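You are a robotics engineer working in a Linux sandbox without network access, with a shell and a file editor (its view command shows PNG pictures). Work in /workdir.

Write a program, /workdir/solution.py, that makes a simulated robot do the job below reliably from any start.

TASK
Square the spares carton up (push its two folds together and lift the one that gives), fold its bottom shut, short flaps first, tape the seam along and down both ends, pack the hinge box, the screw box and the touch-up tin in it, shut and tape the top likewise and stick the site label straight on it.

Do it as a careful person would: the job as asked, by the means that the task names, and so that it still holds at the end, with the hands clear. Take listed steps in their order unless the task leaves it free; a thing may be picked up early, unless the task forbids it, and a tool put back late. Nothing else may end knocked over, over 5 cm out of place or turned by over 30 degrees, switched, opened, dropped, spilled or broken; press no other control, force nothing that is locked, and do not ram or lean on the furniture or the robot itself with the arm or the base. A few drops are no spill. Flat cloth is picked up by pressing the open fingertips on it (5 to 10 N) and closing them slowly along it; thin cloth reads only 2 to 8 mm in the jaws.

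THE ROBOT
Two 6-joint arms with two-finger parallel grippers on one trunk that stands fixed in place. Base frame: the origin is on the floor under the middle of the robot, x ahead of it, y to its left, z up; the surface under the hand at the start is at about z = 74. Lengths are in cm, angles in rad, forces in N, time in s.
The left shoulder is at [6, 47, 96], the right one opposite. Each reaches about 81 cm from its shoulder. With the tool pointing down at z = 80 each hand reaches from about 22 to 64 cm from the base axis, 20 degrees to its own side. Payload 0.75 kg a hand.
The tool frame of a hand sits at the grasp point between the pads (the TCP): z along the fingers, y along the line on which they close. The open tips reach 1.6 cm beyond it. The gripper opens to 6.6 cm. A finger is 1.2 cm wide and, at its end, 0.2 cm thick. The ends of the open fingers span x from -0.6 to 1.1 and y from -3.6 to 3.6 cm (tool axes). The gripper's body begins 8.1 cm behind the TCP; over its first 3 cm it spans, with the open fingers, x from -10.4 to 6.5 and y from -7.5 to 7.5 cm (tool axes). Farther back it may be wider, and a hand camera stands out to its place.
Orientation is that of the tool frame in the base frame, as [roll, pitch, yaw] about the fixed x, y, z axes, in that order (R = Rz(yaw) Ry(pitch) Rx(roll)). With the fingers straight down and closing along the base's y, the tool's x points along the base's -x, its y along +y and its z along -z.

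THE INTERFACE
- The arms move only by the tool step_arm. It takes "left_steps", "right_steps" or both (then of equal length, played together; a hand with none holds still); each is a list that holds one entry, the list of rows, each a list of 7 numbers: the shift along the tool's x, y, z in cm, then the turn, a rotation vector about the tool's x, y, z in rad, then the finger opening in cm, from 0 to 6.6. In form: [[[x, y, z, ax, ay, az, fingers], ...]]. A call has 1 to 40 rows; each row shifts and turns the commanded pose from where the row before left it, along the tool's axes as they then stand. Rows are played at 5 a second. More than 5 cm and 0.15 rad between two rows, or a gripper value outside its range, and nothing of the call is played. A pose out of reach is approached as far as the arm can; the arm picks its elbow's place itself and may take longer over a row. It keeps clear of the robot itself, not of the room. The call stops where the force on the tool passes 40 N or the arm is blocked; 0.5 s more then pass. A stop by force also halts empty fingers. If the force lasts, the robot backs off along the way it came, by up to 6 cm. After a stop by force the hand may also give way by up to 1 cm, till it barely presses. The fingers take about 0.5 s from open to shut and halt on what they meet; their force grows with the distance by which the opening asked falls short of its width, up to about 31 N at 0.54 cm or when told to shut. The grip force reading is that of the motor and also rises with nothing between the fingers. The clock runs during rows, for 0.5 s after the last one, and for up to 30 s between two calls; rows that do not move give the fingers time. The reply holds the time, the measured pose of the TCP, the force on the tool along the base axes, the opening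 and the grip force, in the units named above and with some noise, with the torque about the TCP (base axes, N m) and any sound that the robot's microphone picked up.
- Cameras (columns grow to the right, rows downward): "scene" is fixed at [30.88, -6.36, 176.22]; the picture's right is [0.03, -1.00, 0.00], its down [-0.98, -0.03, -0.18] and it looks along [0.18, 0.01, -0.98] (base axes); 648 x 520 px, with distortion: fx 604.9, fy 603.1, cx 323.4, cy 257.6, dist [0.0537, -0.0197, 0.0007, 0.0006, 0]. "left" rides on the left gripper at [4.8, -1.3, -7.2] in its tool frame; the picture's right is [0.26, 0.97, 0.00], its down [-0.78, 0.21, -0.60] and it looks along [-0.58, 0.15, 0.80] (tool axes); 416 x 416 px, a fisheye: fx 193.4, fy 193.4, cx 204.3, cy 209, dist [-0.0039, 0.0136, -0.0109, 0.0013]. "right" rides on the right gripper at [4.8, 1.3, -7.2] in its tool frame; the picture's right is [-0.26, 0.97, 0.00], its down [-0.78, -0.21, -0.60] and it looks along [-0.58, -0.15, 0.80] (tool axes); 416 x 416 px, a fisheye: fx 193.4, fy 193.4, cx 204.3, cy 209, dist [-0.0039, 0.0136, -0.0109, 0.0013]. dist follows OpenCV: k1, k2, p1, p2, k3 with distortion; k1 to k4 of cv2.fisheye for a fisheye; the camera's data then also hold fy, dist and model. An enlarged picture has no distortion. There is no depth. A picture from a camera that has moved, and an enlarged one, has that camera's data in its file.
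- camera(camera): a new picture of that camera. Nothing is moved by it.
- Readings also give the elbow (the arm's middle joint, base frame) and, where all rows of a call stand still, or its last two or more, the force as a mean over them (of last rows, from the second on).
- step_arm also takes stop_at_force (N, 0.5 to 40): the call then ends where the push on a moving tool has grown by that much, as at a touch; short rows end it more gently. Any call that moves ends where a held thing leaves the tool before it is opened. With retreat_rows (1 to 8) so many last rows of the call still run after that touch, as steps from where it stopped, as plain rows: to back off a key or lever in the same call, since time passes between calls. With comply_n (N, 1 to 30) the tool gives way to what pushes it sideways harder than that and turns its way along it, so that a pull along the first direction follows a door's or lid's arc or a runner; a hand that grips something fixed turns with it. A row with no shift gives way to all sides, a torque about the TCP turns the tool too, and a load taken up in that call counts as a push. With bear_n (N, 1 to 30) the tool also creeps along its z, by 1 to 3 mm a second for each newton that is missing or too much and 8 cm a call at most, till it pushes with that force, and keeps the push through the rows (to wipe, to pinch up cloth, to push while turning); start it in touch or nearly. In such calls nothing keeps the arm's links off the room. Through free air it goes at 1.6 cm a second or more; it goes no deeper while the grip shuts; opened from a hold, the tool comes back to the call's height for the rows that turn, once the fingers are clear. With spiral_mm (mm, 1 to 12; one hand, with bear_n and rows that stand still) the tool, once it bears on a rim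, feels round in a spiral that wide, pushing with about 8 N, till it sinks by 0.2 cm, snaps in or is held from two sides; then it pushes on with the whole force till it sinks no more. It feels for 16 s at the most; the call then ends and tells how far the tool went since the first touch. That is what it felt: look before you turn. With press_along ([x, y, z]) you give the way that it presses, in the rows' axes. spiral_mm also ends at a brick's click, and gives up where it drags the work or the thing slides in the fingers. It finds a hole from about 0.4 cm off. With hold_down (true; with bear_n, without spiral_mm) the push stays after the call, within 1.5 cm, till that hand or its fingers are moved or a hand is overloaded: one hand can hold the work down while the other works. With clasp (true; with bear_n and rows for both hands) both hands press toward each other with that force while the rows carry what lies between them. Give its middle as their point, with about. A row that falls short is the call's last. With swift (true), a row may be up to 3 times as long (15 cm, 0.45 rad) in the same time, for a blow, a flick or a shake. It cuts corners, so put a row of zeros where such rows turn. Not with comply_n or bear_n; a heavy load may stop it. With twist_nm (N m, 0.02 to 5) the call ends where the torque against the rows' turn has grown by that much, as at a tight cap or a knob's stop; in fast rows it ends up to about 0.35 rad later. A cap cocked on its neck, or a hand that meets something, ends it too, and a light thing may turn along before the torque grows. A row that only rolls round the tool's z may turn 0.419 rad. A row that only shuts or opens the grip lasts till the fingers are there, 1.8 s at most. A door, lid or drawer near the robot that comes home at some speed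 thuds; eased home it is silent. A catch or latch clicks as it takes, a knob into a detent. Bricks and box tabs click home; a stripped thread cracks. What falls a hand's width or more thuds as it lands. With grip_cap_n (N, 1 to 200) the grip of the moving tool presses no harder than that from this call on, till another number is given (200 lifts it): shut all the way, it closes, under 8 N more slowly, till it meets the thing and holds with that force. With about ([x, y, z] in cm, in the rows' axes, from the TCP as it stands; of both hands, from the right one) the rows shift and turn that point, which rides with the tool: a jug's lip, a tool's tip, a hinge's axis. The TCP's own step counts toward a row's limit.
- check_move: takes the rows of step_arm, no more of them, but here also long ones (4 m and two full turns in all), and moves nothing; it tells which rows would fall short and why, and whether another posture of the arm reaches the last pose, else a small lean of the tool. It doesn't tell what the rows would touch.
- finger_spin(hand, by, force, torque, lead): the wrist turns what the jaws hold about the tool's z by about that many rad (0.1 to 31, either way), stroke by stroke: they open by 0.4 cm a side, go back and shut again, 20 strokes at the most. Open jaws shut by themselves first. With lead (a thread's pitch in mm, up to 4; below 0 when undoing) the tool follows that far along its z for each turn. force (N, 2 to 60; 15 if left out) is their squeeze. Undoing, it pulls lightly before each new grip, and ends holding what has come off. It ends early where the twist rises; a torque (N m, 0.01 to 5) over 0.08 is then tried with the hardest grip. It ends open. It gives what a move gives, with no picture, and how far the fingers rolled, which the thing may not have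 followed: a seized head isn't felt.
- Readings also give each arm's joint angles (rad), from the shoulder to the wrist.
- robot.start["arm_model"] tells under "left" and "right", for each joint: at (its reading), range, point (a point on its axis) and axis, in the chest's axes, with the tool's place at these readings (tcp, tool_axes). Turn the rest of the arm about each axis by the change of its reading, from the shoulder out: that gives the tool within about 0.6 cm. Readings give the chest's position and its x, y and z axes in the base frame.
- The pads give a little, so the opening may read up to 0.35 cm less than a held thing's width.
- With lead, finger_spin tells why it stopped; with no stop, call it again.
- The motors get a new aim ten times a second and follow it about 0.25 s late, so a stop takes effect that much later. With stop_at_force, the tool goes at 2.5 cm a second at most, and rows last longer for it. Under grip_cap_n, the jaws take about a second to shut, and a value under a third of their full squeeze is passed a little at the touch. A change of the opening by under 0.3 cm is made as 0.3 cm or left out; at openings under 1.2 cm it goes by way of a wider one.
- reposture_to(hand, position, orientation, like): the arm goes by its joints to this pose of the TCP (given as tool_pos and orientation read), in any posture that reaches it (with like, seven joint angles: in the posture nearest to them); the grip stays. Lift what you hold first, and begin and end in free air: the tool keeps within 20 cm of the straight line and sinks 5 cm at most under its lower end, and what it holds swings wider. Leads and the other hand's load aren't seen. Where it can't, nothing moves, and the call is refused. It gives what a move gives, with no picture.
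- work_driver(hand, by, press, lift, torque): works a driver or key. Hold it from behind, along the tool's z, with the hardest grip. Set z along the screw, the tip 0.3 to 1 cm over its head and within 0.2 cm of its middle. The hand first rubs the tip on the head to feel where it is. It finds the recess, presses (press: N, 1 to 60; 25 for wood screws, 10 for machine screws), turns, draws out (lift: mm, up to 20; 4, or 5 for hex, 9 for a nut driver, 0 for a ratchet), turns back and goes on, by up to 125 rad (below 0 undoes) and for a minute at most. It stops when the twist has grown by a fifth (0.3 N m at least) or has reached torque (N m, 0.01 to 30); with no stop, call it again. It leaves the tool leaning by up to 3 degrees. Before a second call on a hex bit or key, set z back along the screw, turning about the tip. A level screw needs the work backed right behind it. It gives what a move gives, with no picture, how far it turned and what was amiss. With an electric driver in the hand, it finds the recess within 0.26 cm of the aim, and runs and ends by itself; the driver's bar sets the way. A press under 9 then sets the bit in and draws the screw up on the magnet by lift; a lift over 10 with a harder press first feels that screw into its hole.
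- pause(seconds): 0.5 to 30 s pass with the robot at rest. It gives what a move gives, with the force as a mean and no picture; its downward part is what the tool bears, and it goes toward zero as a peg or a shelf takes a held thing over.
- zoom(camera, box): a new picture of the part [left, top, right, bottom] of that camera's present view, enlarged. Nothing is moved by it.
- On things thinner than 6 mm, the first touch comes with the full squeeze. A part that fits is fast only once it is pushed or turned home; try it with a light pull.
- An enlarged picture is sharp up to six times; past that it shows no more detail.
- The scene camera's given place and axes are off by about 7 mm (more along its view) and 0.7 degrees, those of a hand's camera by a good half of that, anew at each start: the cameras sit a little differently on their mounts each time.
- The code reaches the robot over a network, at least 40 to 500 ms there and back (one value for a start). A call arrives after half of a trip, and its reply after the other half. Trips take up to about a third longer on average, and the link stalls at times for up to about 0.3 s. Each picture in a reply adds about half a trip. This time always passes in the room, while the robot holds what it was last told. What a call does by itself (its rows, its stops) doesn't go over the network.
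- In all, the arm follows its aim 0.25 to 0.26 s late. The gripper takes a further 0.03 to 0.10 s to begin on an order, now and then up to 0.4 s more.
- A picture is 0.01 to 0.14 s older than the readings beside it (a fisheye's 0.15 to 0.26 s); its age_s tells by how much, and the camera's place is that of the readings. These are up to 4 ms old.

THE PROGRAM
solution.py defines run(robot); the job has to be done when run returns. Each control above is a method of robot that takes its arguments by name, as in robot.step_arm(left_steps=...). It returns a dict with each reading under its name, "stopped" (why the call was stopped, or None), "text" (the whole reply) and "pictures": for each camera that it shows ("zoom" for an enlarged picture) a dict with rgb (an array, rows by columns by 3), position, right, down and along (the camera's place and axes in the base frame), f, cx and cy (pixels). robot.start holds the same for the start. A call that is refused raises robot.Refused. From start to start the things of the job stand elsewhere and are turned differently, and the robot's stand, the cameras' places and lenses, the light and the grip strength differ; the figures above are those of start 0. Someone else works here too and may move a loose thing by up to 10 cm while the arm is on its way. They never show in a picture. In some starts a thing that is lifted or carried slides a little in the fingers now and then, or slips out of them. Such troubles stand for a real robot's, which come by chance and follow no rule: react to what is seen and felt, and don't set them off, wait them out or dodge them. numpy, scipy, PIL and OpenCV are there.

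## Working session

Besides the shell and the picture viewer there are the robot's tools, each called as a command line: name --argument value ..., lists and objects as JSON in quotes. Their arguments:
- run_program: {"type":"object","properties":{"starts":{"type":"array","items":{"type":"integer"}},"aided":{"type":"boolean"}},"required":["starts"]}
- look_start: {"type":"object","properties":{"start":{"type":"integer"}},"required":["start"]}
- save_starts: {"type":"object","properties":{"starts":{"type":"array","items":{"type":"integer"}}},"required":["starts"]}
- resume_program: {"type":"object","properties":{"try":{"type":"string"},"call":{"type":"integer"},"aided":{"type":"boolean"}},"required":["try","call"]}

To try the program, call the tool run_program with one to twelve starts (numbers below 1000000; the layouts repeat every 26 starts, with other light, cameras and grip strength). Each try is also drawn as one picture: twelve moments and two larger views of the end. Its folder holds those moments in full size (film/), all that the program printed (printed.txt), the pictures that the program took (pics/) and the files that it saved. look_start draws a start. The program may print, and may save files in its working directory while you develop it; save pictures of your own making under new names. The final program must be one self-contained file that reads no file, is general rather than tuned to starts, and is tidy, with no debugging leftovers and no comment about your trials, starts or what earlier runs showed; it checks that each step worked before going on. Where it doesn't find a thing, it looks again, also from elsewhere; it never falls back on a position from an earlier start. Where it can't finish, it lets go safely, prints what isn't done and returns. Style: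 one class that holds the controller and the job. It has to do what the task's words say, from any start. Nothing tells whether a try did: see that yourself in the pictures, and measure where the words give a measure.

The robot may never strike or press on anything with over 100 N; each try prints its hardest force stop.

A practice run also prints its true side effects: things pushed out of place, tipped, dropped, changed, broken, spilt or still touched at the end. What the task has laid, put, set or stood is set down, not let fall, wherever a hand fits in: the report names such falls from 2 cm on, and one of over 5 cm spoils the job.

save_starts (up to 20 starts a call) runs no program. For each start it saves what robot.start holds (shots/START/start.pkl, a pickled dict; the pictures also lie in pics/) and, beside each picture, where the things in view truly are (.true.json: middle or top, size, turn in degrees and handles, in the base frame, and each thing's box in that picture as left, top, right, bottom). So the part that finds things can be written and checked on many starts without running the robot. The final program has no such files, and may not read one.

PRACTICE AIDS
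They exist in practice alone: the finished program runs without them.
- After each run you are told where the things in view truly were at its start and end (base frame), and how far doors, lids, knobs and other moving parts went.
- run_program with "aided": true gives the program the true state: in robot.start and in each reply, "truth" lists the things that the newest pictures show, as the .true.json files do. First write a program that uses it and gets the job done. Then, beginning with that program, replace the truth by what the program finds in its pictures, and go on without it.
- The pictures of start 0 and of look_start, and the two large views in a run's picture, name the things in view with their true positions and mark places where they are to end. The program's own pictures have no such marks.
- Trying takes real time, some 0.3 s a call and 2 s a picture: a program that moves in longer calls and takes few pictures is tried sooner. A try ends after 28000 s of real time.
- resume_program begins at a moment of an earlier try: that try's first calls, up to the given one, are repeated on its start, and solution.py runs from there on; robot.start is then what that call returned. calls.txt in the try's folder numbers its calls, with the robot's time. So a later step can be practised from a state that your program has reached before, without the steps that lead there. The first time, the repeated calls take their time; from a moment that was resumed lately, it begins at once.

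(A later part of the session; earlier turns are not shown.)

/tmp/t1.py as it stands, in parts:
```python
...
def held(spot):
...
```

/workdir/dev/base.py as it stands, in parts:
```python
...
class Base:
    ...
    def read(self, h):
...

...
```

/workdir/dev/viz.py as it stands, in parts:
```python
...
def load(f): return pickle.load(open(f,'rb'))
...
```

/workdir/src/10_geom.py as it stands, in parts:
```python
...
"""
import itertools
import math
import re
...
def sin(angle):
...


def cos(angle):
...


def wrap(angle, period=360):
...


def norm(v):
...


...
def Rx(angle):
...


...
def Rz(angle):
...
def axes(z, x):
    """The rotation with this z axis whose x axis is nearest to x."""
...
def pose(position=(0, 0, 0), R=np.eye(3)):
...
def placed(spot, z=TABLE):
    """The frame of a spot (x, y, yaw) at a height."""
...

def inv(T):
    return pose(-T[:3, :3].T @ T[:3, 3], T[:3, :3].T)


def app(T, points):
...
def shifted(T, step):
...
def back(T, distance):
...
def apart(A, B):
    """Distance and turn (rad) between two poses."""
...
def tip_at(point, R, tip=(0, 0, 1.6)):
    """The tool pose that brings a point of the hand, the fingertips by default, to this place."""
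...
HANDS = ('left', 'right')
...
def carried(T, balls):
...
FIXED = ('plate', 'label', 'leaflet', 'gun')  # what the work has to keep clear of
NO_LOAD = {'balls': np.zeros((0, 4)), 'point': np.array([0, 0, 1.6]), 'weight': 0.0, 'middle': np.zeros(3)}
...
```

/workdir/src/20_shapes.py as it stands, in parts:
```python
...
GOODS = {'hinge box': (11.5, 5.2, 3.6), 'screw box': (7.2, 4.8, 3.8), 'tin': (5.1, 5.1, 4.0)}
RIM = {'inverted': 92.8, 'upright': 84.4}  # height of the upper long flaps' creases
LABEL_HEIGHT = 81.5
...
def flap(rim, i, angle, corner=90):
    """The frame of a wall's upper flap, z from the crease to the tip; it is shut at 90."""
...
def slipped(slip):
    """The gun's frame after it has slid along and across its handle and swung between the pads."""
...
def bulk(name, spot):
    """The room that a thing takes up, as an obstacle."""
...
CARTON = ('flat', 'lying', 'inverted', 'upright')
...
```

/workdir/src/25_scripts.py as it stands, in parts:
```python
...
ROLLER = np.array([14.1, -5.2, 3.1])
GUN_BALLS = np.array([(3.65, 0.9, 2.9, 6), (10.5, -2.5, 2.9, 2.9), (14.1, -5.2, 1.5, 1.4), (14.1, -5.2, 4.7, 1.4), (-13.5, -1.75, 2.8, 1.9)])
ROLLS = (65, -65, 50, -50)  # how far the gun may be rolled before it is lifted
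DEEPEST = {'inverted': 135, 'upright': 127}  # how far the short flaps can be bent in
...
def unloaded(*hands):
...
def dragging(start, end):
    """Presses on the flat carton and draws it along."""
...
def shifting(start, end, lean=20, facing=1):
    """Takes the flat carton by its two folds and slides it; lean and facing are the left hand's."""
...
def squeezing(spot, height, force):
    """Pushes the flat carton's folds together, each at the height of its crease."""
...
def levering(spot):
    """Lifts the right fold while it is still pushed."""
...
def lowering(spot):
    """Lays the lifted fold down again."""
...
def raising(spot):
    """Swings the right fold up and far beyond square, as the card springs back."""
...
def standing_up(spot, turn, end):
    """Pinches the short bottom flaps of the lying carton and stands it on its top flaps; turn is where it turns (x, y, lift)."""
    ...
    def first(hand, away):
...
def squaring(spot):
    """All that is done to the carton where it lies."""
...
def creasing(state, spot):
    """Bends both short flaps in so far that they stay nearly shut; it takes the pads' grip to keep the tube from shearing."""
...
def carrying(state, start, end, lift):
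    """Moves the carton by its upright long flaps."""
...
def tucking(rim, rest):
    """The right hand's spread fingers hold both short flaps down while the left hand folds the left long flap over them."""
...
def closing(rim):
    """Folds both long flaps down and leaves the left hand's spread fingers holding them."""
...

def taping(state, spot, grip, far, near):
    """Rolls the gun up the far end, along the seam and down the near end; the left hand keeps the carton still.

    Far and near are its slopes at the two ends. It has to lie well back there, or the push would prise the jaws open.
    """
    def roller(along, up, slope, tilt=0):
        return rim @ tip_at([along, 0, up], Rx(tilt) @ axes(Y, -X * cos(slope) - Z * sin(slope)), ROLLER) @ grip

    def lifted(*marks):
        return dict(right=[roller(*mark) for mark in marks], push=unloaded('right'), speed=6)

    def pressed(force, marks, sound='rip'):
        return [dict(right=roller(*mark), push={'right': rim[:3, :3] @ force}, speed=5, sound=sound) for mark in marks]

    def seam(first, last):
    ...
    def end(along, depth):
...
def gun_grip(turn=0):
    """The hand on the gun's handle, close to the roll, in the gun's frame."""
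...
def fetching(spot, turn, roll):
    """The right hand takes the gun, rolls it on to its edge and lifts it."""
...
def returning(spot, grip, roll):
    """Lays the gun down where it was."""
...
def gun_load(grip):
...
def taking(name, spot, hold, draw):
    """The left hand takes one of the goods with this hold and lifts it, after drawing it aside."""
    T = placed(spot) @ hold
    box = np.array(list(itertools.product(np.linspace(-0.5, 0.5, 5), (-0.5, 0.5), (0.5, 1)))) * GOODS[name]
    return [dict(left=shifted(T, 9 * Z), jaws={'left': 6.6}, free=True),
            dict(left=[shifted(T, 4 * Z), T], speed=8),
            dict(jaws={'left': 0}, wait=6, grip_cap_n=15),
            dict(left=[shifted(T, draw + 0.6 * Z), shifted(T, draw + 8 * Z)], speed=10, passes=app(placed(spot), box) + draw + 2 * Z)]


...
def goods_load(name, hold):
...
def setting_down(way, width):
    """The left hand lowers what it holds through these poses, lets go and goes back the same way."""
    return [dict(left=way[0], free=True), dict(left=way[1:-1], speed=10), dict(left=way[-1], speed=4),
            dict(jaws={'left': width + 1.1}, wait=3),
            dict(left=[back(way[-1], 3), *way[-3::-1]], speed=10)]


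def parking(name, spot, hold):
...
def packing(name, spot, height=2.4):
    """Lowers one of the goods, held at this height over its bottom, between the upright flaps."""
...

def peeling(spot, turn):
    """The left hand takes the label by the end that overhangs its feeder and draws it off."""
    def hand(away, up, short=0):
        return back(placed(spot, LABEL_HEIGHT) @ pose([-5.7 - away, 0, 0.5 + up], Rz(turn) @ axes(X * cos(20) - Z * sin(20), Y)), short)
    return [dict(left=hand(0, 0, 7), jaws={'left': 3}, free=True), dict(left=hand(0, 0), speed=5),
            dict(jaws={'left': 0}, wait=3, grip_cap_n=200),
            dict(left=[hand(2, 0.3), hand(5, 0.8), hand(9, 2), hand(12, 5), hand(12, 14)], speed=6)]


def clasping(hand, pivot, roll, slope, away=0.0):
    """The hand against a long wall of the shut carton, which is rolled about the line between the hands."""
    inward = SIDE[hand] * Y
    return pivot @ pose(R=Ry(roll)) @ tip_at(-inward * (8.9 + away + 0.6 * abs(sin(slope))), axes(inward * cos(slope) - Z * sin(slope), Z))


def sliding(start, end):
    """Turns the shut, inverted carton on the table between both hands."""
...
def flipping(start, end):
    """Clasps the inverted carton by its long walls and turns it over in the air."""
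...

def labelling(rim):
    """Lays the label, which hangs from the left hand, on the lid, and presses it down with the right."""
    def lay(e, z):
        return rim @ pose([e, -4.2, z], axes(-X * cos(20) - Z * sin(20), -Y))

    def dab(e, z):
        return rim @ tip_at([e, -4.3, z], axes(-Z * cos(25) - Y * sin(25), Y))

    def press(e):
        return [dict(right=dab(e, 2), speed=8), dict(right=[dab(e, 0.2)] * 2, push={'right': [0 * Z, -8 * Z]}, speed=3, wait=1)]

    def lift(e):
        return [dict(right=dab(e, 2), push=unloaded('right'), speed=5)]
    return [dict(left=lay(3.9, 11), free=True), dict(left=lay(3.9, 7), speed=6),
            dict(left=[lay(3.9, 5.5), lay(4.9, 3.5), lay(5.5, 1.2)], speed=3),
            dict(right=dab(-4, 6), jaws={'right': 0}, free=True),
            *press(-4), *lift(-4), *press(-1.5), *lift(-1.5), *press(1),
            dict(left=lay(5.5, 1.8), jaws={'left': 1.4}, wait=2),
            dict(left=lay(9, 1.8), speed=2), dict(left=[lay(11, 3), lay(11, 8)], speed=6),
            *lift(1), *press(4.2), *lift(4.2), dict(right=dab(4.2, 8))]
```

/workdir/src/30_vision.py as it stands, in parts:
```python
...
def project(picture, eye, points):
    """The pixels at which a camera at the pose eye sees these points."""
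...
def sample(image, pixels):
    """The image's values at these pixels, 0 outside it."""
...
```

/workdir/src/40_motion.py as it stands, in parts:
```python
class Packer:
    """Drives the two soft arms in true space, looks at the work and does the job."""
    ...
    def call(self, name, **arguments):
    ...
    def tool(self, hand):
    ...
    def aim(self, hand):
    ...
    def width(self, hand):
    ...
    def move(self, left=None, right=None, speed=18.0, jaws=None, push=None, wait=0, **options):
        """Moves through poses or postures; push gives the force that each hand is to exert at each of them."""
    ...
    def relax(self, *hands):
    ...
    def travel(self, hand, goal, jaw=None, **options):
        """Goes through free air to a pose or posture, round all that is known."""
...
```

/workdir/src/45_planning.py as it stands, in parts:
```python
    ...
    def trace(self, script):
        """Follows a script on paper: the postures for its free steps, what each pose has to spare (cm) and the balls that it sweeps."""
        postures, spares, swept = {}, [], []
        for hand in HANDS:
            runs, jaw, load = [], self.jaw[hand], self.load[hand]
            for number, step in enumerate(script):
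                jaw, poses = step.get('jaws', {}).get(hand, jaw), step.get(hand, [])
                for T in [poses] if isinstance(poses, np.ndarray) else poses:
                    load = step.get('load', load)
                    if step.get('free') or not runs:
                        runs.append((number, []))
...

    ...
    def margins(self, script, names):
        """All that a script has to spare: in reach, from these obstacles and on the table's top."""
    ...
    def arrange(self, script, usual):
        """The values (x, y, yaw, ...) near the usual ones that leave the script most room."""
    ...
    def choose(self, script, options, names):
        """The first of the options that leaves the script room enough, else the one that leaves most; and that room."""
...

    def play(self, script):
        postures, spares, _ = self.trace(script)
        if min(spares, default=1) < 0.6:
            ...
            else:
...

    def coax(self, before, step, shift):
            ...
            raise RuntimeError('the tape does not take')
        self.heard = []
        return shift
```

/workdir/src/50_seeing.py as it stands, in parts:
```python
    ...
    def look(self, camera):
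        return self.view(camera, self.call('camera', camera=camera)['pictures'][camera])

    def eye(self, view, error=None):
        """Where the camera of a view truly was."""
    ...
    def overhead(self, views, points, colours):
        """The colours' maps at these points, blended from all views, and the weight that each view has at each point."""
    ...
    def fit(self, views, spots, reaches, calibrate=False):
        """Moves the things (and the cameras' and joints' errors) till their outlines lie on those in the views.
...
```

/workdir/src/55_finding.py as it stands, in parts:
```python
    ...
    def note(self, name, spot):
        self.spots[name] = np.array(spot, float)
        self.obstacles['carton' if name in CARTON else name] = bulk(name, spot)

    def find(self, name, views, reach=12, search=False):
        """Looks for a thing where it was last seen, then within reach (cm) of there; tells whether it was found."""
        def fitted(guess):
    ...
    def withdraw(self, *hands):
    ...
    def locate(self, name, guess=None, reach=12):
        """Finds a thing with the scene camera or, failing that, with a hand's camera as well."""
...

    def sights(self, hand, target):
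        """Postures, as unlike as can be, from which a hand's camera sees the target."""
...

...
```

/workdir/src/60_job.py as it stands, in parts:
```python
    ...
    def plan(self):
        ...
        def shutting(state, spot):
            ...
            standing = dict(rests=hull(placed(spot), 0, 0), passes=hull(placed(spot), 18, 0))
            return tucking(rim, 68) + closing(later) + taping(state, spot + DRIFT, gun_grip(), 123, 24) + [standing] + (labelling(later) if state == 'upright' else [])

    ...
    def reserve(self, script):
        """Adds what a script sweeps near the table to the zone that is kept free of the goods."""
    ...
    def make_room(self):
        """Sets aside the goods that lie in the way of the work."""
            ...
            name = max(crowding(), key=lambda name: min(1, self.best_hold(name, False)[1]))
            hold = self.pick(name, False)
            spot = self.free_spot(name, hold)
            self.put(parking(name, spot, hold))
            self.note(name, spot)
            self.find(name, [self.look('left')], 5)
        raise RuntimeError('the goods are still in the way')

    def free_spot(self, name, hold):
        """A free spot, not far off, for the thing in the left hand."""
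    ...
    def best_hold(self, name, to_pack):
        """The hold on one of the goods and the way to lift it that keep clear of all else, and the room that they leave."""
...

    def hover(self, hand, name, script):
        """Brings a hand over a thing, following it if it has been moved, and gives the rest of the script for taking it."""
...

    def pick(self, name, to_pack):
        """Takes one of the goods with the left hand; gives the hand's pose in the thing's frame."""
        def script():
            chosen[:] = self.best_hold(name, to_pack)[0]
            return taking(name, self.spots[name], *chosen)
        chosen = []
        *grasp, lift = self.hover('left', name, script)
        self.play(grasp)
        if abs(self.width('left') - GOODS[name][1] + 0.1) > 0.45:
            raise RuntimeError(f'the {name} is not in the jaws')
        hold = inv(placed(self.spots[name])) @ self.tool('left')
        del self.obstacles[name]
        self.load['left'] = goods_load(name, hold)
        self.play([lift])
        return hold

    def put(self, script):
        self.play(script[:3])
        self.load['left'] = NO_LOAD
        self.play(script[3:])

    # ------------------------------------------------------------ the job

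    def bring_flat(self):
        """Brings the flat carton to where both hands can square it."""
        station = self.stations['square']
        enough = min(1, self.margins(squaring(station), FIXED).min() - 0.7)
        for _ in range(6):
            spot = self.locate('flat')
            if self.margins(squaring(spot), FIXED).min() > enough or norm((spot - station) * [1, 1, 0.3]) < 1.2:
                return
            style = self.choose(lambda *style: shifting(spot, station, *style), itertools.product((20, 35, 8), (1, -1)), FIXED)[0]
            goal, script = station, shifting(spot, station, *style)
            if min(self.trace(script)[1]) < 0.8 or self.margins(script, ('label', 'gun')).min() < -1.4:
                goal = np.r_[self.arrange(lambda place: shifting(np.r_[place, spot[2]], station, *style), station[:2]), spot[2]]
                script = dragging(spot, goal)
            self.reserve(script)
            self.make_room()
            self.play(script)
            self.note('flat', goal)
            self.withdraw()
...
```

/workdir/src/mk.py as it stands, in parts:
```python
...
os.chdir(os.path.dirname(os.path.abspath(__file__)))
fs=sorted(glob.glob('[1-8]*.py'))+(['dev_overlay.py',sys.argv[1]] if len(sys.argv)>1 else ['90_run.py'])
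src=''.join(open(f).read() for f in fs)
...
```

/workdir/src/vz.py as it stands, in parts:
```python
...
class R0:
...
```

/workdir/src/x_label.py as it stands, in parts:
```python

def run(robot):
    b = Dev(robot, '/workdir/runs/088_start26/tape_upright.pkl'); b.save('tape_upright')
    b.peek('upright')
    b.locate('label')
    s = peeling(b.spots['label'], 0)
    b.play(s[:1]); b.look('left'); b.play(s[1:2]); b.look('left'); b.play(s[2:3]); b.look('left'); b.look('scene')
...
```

View /tmp/a.png

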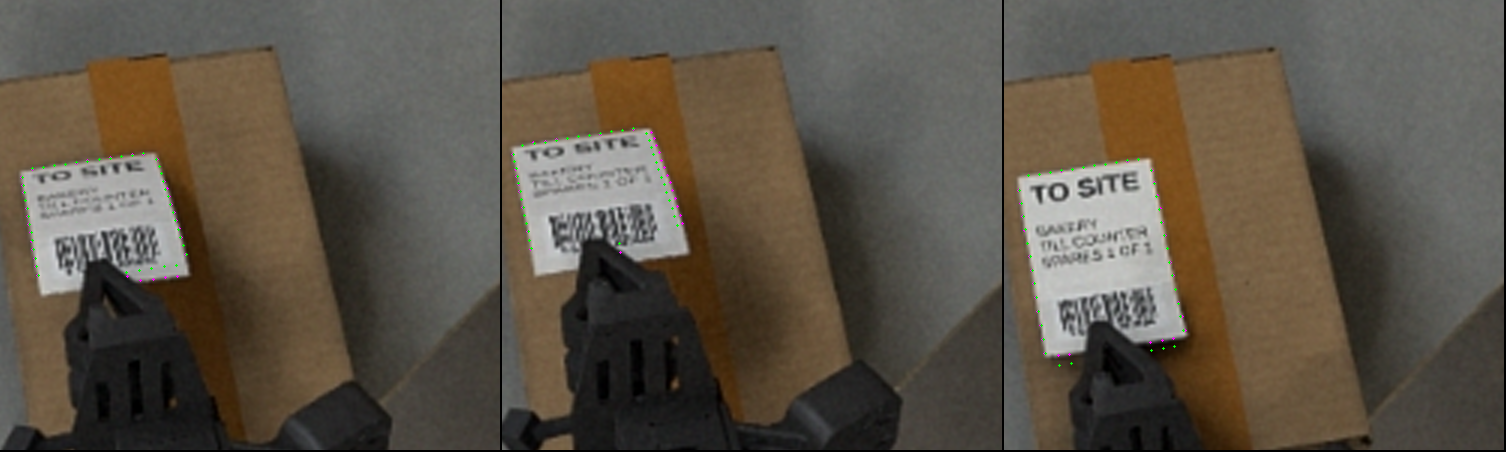

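```bash
cd /workdir/src; python3 - <<'E'
s=open('25_scripts.py').read()
s=s[:s.index("def labelling(")]+'''def labelling(rim, grip=np.eye(4)):
    """Lays the label on the lid, far end first, and smooths it down with the right hand; grip makes up for how it hangs."""
    def lay(along, up):
        return rim @ pose(LABEL_START + [along, 0, up]) @ grip @ pose(R=axes(-X * cos(20) - Z * sin(20), -Y))

    def finger(along, across, up=0.0):
        return rim @ tip_at([along, LABEL_START[1] + across, up], axes(-Z * cos(33) - Y * sin(33), Y), (0.6, 0, 1.6))

    def stroke(across, last):
        return [dict(right=[finger(-5, across, 1.5), finger(-5, across)], speed=7), dict(push={'right': -8 * Z}),
                dict(right=finger(last, across), speed=3)]

    def lift(across, up=2):
        return dict(right=[finger(5.2, across), finger(5.2, across, up)], push=unloaded('right'), speed=7)
    return [dict(left=lay(0, 11), free=True), dict(left=lay(0, 7.8), speed=6),
            dict(left=[lay(0, 5.5), lay(1, 3.5), lay(1.6, 1.2)], speed=4),
            dict(right=finger(-5, 0, 6), jaws={'right': 0}, free=True),
            *stroke(0, 1),
            dict(left=lay(1.6, 1.8), jaws={'left': 1.4}, wait=2, load=NO_LOAD),
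            dict(left=lay(5, 1.8), speed=2), dict(left=[lay(7, 3), lay(7, 8)], speed=6),
            dict(right=finger(5.2, 0), speed=3), lift(0),
            *stroke(2.6, 5.2), lift(2.6), *stroke(-2.6, 5.2), lift(-2.6, 8)]
'''
old=s[s.index("def peeling("):s.index("def clasping(")]
s=s.replace(old,'''def peeling(spot, turn):
    """The left hand takes the label by the end that overhangs its feeder and draws it off."""
    def hand(away, up, short=0):
        return back(placed(spot, LABEL_HEIGHT) @ pose([-4.55 - away, 0, up], Rz(turn) @ axes(X * cos(20) - Z * sin(20), Y)), 1.6 + short)
    return [dict(left=hand(0, 0, 7), jaws={'left': 2.6}, free=True), dict(left=hand(0, 0, 2), speed=5, settle=['left']), dict(left=hand(0, 0), speed=4),
            dict(jaws={'left': 0}, wait=3, grip_cap_n=200),
            dict(left=[hand(2, 0.3), hand(5, 0.8), hand(9, 2), hand(12, 5)], speed=6),
            dict(left=hand(12, 14), speed=8, load=dict(NO_LOAD, balls=LABEL_BALLS))]


''')
s=s.replace("ROLLS =","LABEL_BALLS = np.array([(x, -0.27 * z, z, 1.8) for x in (-2.5, 2.5) for z in (5, 10)])\nLABEL_START = np.array([4.1, -4.2, 0])  # over which point of the lid the label's near edge hangs at first\nROLLS =",1)
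s=s.replace("def taping(state, spot, grip, far, near):","def taping(state, spot, grip, far, near, swing=0):")
s=s.replace("""or the push would prise the jaws open.
""","""or the push would prise the jaws open.
    Swing brings the wrist nearer at the far end.
""")
s=s.replace("""        return rim @ tip_at([along, 0, up], Rx(tilt) @ axes(Y, -X * cos(slope) - Z * sin(slope)), ROLLER) @ grip""",
"""        R = Rz(np.interp(along, (-11, -5), (-swing, 0))) @ Rx(tilt) @ axes(Y, -X * cos(slope) - Z * sin(slope))
        return rim @ tip_at([along, 0, up], R, ROLLER) @ grip""")
s=s.replace("dict(jaws={'left': width + 1.1}, wait=3),","dict(left=way[-1], jaws={'left': width + 1.1}, wait=3, load=NO_LOAD),")
s=s.replace("shifted(T, draw + 8 * Z)], speed=10, passes=app(placed(spot), box) + draw + 2 * Z)]","shifted(T, draw + 8 * Z)], speed=10, passes=app(placed(spot), box) + draw + 2 * Z)]")
open('25_scripts.py','w').write(s)

s=open('45_planning.py').read()
s=s.replace("    def play(self, script):\n","    def play(self, script, first=0, last=None):\n        \"\"\"Carries out a script, or this part of it.\"\"\"\n")
s=s.replace("        for number, step in enumerate(script):\n            hand = 'left' if","        for number, step in list(enumerate(script))[first:last]:\n            hand = 'left' if")
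open('45_planning.py','w').write(s)

s=open('55_finding.py').read()
s=s.replace("""        self.obstacles['carton' if name in CARTON else name] = bulk(name, spot)
""","""        self.obstacles['carton' if name in CARTON else name] = bulk(name, spot)
        if name in CARTON:
            self.state = name
""")
s=s.replace("""    def sights(self""","""    def confirm(self, colour, points, complaint):
        \"\"\"Makes sure that the scene camera shows this colour at most of those points that it can see.\"\"\"
        maps, weights = self.overhead([self.latest], np.array([points]), [colour])
        if weights.any() and np.average(maps[colour], weights=weights[0]) < 0.35:
            raise RuntimeError(complaint)

    def approach(self, name, script, camera='scene'):
        \"\"\"Plays a script's first, free steps, following the thing if it has been moved meanwhile; gives the script as it then stands.\"\"\"
        for _ in range(4):
            before, steps = self.spots[name], script()
            hands = [hand for step in steps[:2] for hand in HANDS if step.get('free') and hand in step]
            self.play(steps, 0, len(hands))
            if self.find(name, [self.look(camera)]) and change(self.spots[name], before) < 1.5:
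                self.note(name, before if camera == 'scene' else self.spots[name])
                return script()
            self.withdraw(*hands)
            if change(self.locate(name, before), before) < 1:
                self.play(script(), 0, len(hands))
                return script()
        raise RuntimeError('the work does not keep still')

    def sights(self""")
open('55_finding.py','w').write(s)
s=open('50_seeing.py').read()
s=s.replace("        return self.view(camera, self.call('camera', camera=camera)['pictures'][camera])","        self.latest = self.view(camera, self.call('camera', camera=camera)['pictures'][camera])\n        return self.latest")
open('50_seeing.py','w').write(s)
s=open('10_geom.py').read()
s=s.replace("def inv(T):","def change(spot, other):\n    \"\"\"How far two spots differ, a turn of five degrees counting as a centimetre.\"\"\"\n    return norm([spot[0] - other[0], spot[1] - other[1], wrap(spot[2] - other[2]) / 5])\n\n\ndef inv(T):")
open('10_geom.py','w').write(s)
s=open('40_motion.py').read()
s=s.replace("        self.heard = []\n","        self.state, self.latest, self.heard = 'flat', None, []\n        self.in_hand = None\n",1)
open('40_motion.py','w').write(s)

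s=open('60_job.py').read()
s=s[:s.index("    def hover(")]
s=s.replace("""            hold = self.pick(name, False)
            spot = self.free_spot(name, hold)
            self.put(parking(name, spot, hold))
            self.note(name, spot)
            self.find(name, [self.look('left')], 5)
""","""            self.park(name, self.pick(name, False))
""")
s+='''    def pick(self, name, to_pack):
        """Takes one of the goods with the left hand; gives the hand's pose in the thing's frame."""
        script = self.approach(name, lambda: taking(name, self.spots[name], *self.best_hold(name, to_pack)[0]), 'left')
        self.play(script, int(apart(script[0]['left'], self.aim('left'))[1] < 0.3), 3)
        self.check_width(name)
        hold = inv(placed(self.spots[name])) @ self.tool('left')
        del self.obstacles[name]
        self.in_hand, self.load['left'] = (name, hold), goods_load(name, hold)
        self.play(script[3:])
        return hold

    def check_width(self, name):
        if abs(self.width('left') - GOODS[name][1] + 0.1) > 0.45:
            raise RuntimeError(f'the {name} is not in the jaws')

    def put(self, name, script):
        try:
            self.play(script, 0, 3)
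            self.check_width(name)
        except RuntimeError:
            if self.tool('left')[2, 3] < script[0]['left'][2, 3] - 2:
                self.move(left=script[0]['left'], speed=8)
            raise
        self.in_hand = None
        self.play(script, 3)

    def park(self, name, hold):
        spot = self.free_spot(name, hold)
        self.put(name, parking(name, spot, hold))
        self.note(name, spot)
        self.find(name, [self.look('left')], 5)

    # ------------------------------------------------------------ making up the carton

    def bring_flat(self):
        """Brings the flat carton to where both hands can square it."""
        def script():
            spot = self.spots['flat']
            style = self.choose(lambda *style: shifting(spot, station, *style), itertools.product((20, 35, 8), (1, -1)), FIXED)[0]
            goal[:], steps = station, shifting(spot, station, *style)
            if min(self.trace(steps)[1]) < 0.8 or self.margins(steps, ('label', 'gun')).min() < -1.4:
                goal[:] = np.r_[self.arrange(lambda place: shifting(np.r_[place, spot[2]], station, *style), station[:2]), spot[2]]
                steps = dragging(spot, goal)
            return steps
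        station, goal = self.stations['square'], np.zeros(3)
        enough = min(1, self.margins(squaring(station), FIXED).min() - 0.7)
        for _ in range(6):
            spot = self.locate('flat')
            if self.margins(squaring(spot), FIXED).min() > enough or change(spot, station) < 1:
                return
            self.reserve(script())
            self.make_room()
            steps = self.approach('flat', script)
            self.play(steps, 1 + ('free' in steps[1]))
            self.note('flat', goal)
            self.withdraw()
        raise RuntimeError('the flat carton does not follow the hands')

    def square_up(self):
        def span():
            return norm(app(self.tool('left'), [0.6, 0, 1.6]) - app(self.tool('right'), [0.6, 0, 1.6]))
        for height, force in ((0.9, 16), (1.0, 18), (0.78, 20), (0.9, 22), (1.1, 18), (0.7, 22)):
            self.bring_flat()
            self.reserve(squaring(self.spots['flat']))
            self.make_room()
            self.play(self.approach('flat', lambda: squeezing(self.spots['flat'], height, force)), 2)
            spot, shut = self.spots['flat'], span()
            if shut > 39.5:
                self.play(levering(spot))
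                if span() < shut - 0.9:
                    break
                self.play(lowering(spot), 0, 1)
            self.play(lowering(spot), 1)
            self.withdraw()
        else:
            raise RuntimeError('the flat carton does not give')
        self.play(raising(spot))
        if self.review('lying', np.r_[spot, 76])[3] < 55:
            raise RuntimeError('the carton did not stay open')

    def review(self, state, spot):
        """Takes the hands away and finds the carton, which should now be in this state at this spot."""
        self.note(state, spot)
        self.withdraw()
        return self.locate(state)

    def stand_up(self):
        def script():
            return standing_up(self.spots['lying'], turn, station)
        station = self.stations['crease', 'inverted']
        if self.state == 'lying':
            turn = self.arrange(lambda turn: standing_up(self.spots['lying'], turn, station)[4:], station[3:])
            self.play(self.approach('lying', script), 2)
            self.review('inverted', np.r_[station[:3], 90, 0, 0, 0, 0])

    def carry(self, purpose):
        """Brings the open carton to its station for this purpose."""
        state, station = self.state, self.stations[purpose, self.state]
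        for tolerance in (1, 1.3, 2):
            if change(self.spots[state], station) < tolerance:
                return
            self.play(self.approach(state, lambda: carrying(state, self.spots[state], station, 1.2)), 2)
            self.review(state, np.r_[station[:3], self.spots[state][3:]])
        raise RuntimeError('the carton does not stay where it is put')

    def fold_shorts(self):
        state = self.state
        self.carry('crease')
        self.play(self.approach(state, lambda: creasing(state, self.spots[state])), 2)
        spot = self.review(state, np.r_[self.spots[state][:4], [RESTING[state]] * 2, self.spots[state][6:]])
        points = [app(flap(placed(spot, RIM[state]), i, RESTING[state]), [along, 0, 4]) for i in (0, 1) for along in (-3, 0, 3)]
        self.confirm('lit card', points, 'the short flaps did not stay down')

    def fold_longs(self):
        """Folds the long flaps over the short ones; the left hand goes on holding them."""
        state = self.state
        if self.spots[state][7] < 20:
            self.carry('shut')
            self.play(self.approach(state, lambda: tucking(placed(self.spots[state], RIM[state]), RESTING[state])), 2)
            if self.locate(state, np.r_[self.spots[state][:4], 82, 82, 0, 30])[7] < 20:
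                raise RuntimeError('the first long flap did not go over the short ones')
        spot = self.spots[state]
        self.note(state, np.r_[spot[:6], 25, 40])
        self.play(closing(placed(spot, RIM[state])))
        spot = self.locate(state, np.r_[spot[:3], [90] * 5])
        self.confirm('lit card', app(placed(spot, RIM[state]), [(0, y, 0) for y in (-2, -1, 1, 2)]), 'the long flaps are not shut')

    def turn_over(self):
        def turned():
            return np.r_[self.spots['inverted'][0], station[1:]]
        station = self.stations['flip']
        if self.state == 'inverted':
            if change(self.spots['inverted'], turned()) > 2:
                self.play(self.approach('inverted', lambda: sliding(self.spots['inverted'], turned())), 2)
                self.review('inverted', np.r_[turned(), [90] * 5])
            self.play(self.approach('inverted', lambda: flipping(self.spots['inverted'], station)), 2)
            self.review('upright', np.r_[station, 90, 0, 0, 0, 0])

    def pack(self, name):
        self.carry('crease')
        hold = self.pick(name, True)
        self.put(name, self.approach('upright', lambda: packing(name, self.spots['upright'], hold[2, 3])))

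    # ------------------------------------------------------------ tape and label

    def take_gun(self):
        def script():
            options = itertools.product([self.spots['gun']], sorted(range(-15, 16, 5), key=abs), ROLLS)
            return fetching(*self.choose(fetching, options, ('plate', 'carton', 'leaflet'))[0])
        steps = self.approach('gun', script, 'right')
        self.play(steps, int(np.abs(self.trace(steps)[0][0] - self.q['right']).max() < 1), 3)
        if not 1.6 < self.width('right') < 2.6:
            raise RuntimeError('the gun is not in the jaws')
        del self.obstacles['gun']
        self.grip_on_gun = gun_grip()
        self.play(steps, 3)

    def check_grip(self):
        """Sees how the gun now sits in the right hand."""
        views = [self.look('right'), self.look('scene')]
        T = gun_grip() @ inv(self.tool('right'))
        views[0]['arms'], views[1]['arms'] = np.zeros((0, 4)), carried(T, views[1]['arms'][:-len(GUN_BALLS) - 8])
        for view in views:
            view.update(mount=T @ self.eye(view), camera='known')
        spots, shares = max((self.fit(views, {'slip': (0, 0, swing)}, (1.2, 0.7, 0.4, 0.2, 0.15)) for swing in (-14, -6, 1, 8, 16, 28)),
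                            key=lambda result: result[1]['slip'])
        if shares['slip'] < 0.3 or not 1.6 < self.width('right') < 2.6:
            raise RuntimeError('the gun has slipped')
        self.grip_on_gun = inv(slipped(spots['slip'])) @ gun_grip()
        self.load['right'] = gun_load(self.grip_on_gun)

    def lay_gun_down(self):
        options = [(self.spots['gun'], self.grip_on_gun, roll) for roll in (*ROLLS, 0)]
        self.play(returning(*self.choose(returning, options, ('plate', 'carton', 'leaflet'))[0]))
        self.note('gun', self.spots['gun'])

    def tape(self):
        def script():
            def rolling(*style):
                return taping(self.state, self.spots[self.state], self.grip_on_gun, *style)
            styles = itertools.product(range(124, 111, -4), range(15, 31, 3), (0, 4, 8))
            return rolling(*self.choose(rolling, sorted(styles, key=lambda style: np.dot(style, (-1, 1, 2))), FIXED[:3])[0])
        self.take_gun()
        self.travel('right', self.trace(script())[0][0])
        self.check_grip()
        self.play(script())
        self.check_grip()
        self.lay_gun_down()

    def shut(self):
        self.fold_longs()
        self.attempt(self.tape, ['right'])
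        rim = placed(self.review(self.state, self.spots[self.state]), RIM[self.state])
        self.confirm('tape', app(rim, [(along, 1, 0) for along in range(-11, 12)]), 'the tape is not on the seam')

    def stick_label(self):
        def script():
            return peeling(*self.choose(peeling, [(self.spots['label'], turn) for turn in (0, -15, 15, -30, 30, -45)], ('plate', 'carton'))[0])
        steps = self.approach('label', script)
        self.play(steps, 1, 4)
        if self.width('left') > 0.35:
            raise RuntimeError('the jaws have caught the feeder')
        self.play(steps, 4)
        grip = np.eye(4)
        self.approach('upright', lambda: labelling(placed(self.spots['upright'], RIM['upright'])))
        rim = placed(self.spots['upright'], RIM['upright'])
        for _ in range(4):
            self.play(labelling(rim, grip), 1, 2)
            error = self.label_error('hanging label', LABEL_START)
            if change(error, (0, 0, 0)) < 0.5:
                break
            grip = inv(placed(error, 0)) @ grip
        self.play(labelling(rim, grip), 2)
        self.review('upright', self.spots['upright'])
        if change(self.label_error('stuck label', LABEL_START + 1.6 * X), (0, 0, 0)) > 2:
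            print('The label is on the carton, but not straight.')

    def label_error(self, name, place):
        """How far the label's near edge is off this place on the lid, and how far it is turned against the seam."""
        carton, views = self.spots['upright'], [self.look('scene')]
        frame = placed(carton) @ pose(place)
        spots, shares = max((self.fit(views, {name: np.r_[frame[:2, 3], carton[2] + turn]}, (2, 1.2, 0.7, 0.4, 0.3)) for turn in (180, 165, 195, 150, 210)),
                            key=lambda result: result[1][name])
        if shares[name] < 0.3:
            raise RuntimeError('the label is not over the carton')
        return np.r_[app(inv(frame), [*spots[name][:2], 0])[:2], wrap(spots[name][2] - carton[2] - 180)]

    # ------------------------------------------------------------ the whole job

    def let_go(self, hands):
        """Frees the hands from the work; what they carry is put down first."""
        self.relax(*hands)
        loaded = [hand for hand in hands if self.load[hand]['weight'] and self.width(hand) > 1.2]
        for hand in set(hands) - set(loaded):
            self.load[hand] = NO_LOAD
        self.move(jaws={hand: self.jaw[hand] if hand in loaded else np.clip(self.width(hand) + 1, 3, 6.6) for hand in hands}, wait=2)
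        for hand in hands:
            with contextlib.suppress(RuntimeError):
                self.move(**{hand: shifted(back(self.aim(hand), 3), 3 * Z)}, speed=8)
            if hand == 'left' and hand in loaded:
                self.park(*self.in_hand)
            elif hand in loaded:
                with contextlib.suppress(RuntimeError):
                    self.check_grip()
                self.lay_gun_down()
            self.withdraw(hand)

    def attempt(self, step, hands=HANDS, tries=4):
        """Does a step; after a mishap it frees these hands, looks where the carton is and starts the step anew."""
        for number in range(tries):
            try:
                if number:
                    self.let_go(hands)
                    if self.stations and hands == HANDS:
                        self.locate(self.state)
                return step()
            except RuntimeError as mishap:
                if number == tries - 1:
                    raise
                self.report(mishap)

    def report(self, mishap):
        print(f'Trying again, as {mishap}.')

    def work(self):
        steps = [('look the bench over', self.survey), ('plan the work', self.plan), ('make room', self.make_room),
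                 ('square the carton up', self.square_up), ('stand it bottom up', self.stand_up),
                 ('fold the short bottom flaps', self.fold_shorts), ('shut and tape the bottom', self.shut), ('turn it over', self.turn_over),
                 *((f'pack the {name}', functools.partial(self.pack, name)) for name in GOODS),
                 ('fold the short top flaps', self.fold_shorts), ('shut and tape the top', self.shut), ('stick the label on', self.stick_label)]
        for number, (_, step) in enumerate(steps):
            try:
                self.attempt(step)
            except RuntimeError as mishap:
                print(f'Stopping, as {mishap}. Not done: {", ".join(what for what, _ in steps[number:])}.')
                with contextlib.suppress(RuntimeError):
                    self.let_go(HANDS)
                return
        print('The carton is packed, taped and labelled.')
'''
s=s.replace("tucking(rim, 68)","tucking(rim, RESTING[state])")
open('60_job.py','w').write(s)
s=open('25_scripts.py').read()
s=s.replace("TAILS =","RESTING = {state: 0.56 * (angle - 9.5) for state, angle in DEEPEST.items()}  # and where they spring back to\nTAILS =",1)
open('25_scripts.py','w').write(s)
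s=open('10_geom.py').read()
s=s.replace("import itertools\n","import contextlib\nimport functools\nimport itertools\n")
open('10_geom.py','w').write(s)
open('90_run.py','w').write('''

def run(robot):
    Packer(robot).work()
''')
E
cat > /tmp/t6.py <<'E'
exec(open('/workdir/src/vz.py').read())
st=pickle.load(open('/workdir/runs/089_start26/held.pkl','rb'))
def vals(f,state,pts,sp=None):
    d=pickle.load(open(f'/workdir/runs/{f}_scene.pkl','rb')); b=Packer(R0(d['now'])); b.errors=st['errors']; b.grey=st['grey']; v=b.view('scene',d['pic'])
    P=app(placed(d['spots'][state],RIM[state]),pts); rgb=sample(v['maps']['rgb'],project(v['picture'],b.eye(v),P)[None])[0]; r,g,bb=rgb.T+.03
    print(f,'light',rgb.mean(1),'warm',(r-bb)/(r+bb))
p=[(8,0,1),(-8,0,1),(8,3,1),(-8,-3,1),(0,1,0),(0,-2,0),(0,5,0),(0,-5,0)]
for f,s in (('068_start26/dump/0144','inverted'),('068_start26/dump/0152','inverted'),('082_start26/dump/0189','inverted'),('086_start26/dump/0242','inverted'),('088_start26/dump/0275','upright'),('088_start26/dump/0313','upright'),('088_start26/dump/0340','upright'),('088_start26/dump/0350','upright'),('088_start26/dump/0401','upright')): vals(f,s,p)
E
python3 /tmp/t6.py
```

```text
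068_start26/dump/0144 light [0.18 0.11 0.21 0.29 0.2  0.17 0.24 0.14] warm [0.24 0.36 0.22 0.26 0.24 0.25 0.2  0.52]
068_start26/dump/0152 light [0.84 0.71 0.91 0.59 0.11 0.13 0.15 0.12] warm [0.26 0.28 0.25 0.3  0.34 0.31 0.12 0.43]
082_start26/dump/0189 light [0.27 0.88 0.33 0.87 0.48 0.86 0.35 0.88] warm [-0.01  0.25  0.    0.26  0.02  0.25 -0.01  0.25]
086_start26/dump/0242 light [0.75 0.76 0.89 0.87 0.76 0.75 0.96 0.9 ] warm [0.58 0.59 0.26 0.26 0.59 0.55 0.24 0.25]
088_start26/dump/0275 light [0.25 0.23 0.35 0.28 0.24 0.21 0.51 0.13] warm [0.38 0.34 0.29 0.29 0.41 0.47 0.23 0.5 ]
088_start26/dump/0313 light [0.86 0.67 0.87 0.64 0.48 0.18 0.36 0.06] warm [0.24 0.28 0.24 0.28 0.06 0.19 0.23 0.37]
088_start26/dump/0340 light [0.56 0.68 0.71 0.39 0.04 0.22 0.07 0.94] warm [0.28 0.27 0.26 0.33 0.47 0.24 0.46 0.24]
088_start26/dump/0350 light [0.29 0.62 0.14 0.86 0.37 0.87 0.37 0.88] warm [-0.01  0.28  0.02  0.25  0.01  0.24  0.08  0.25]
088_start26/dump/0401 light [0.74 0.7  0.92 0.87 0.72 0.72 0.92 0.85] warm [0.58 0.59 0.24 0.26 0.59 0.55 0.26 0.26]
```

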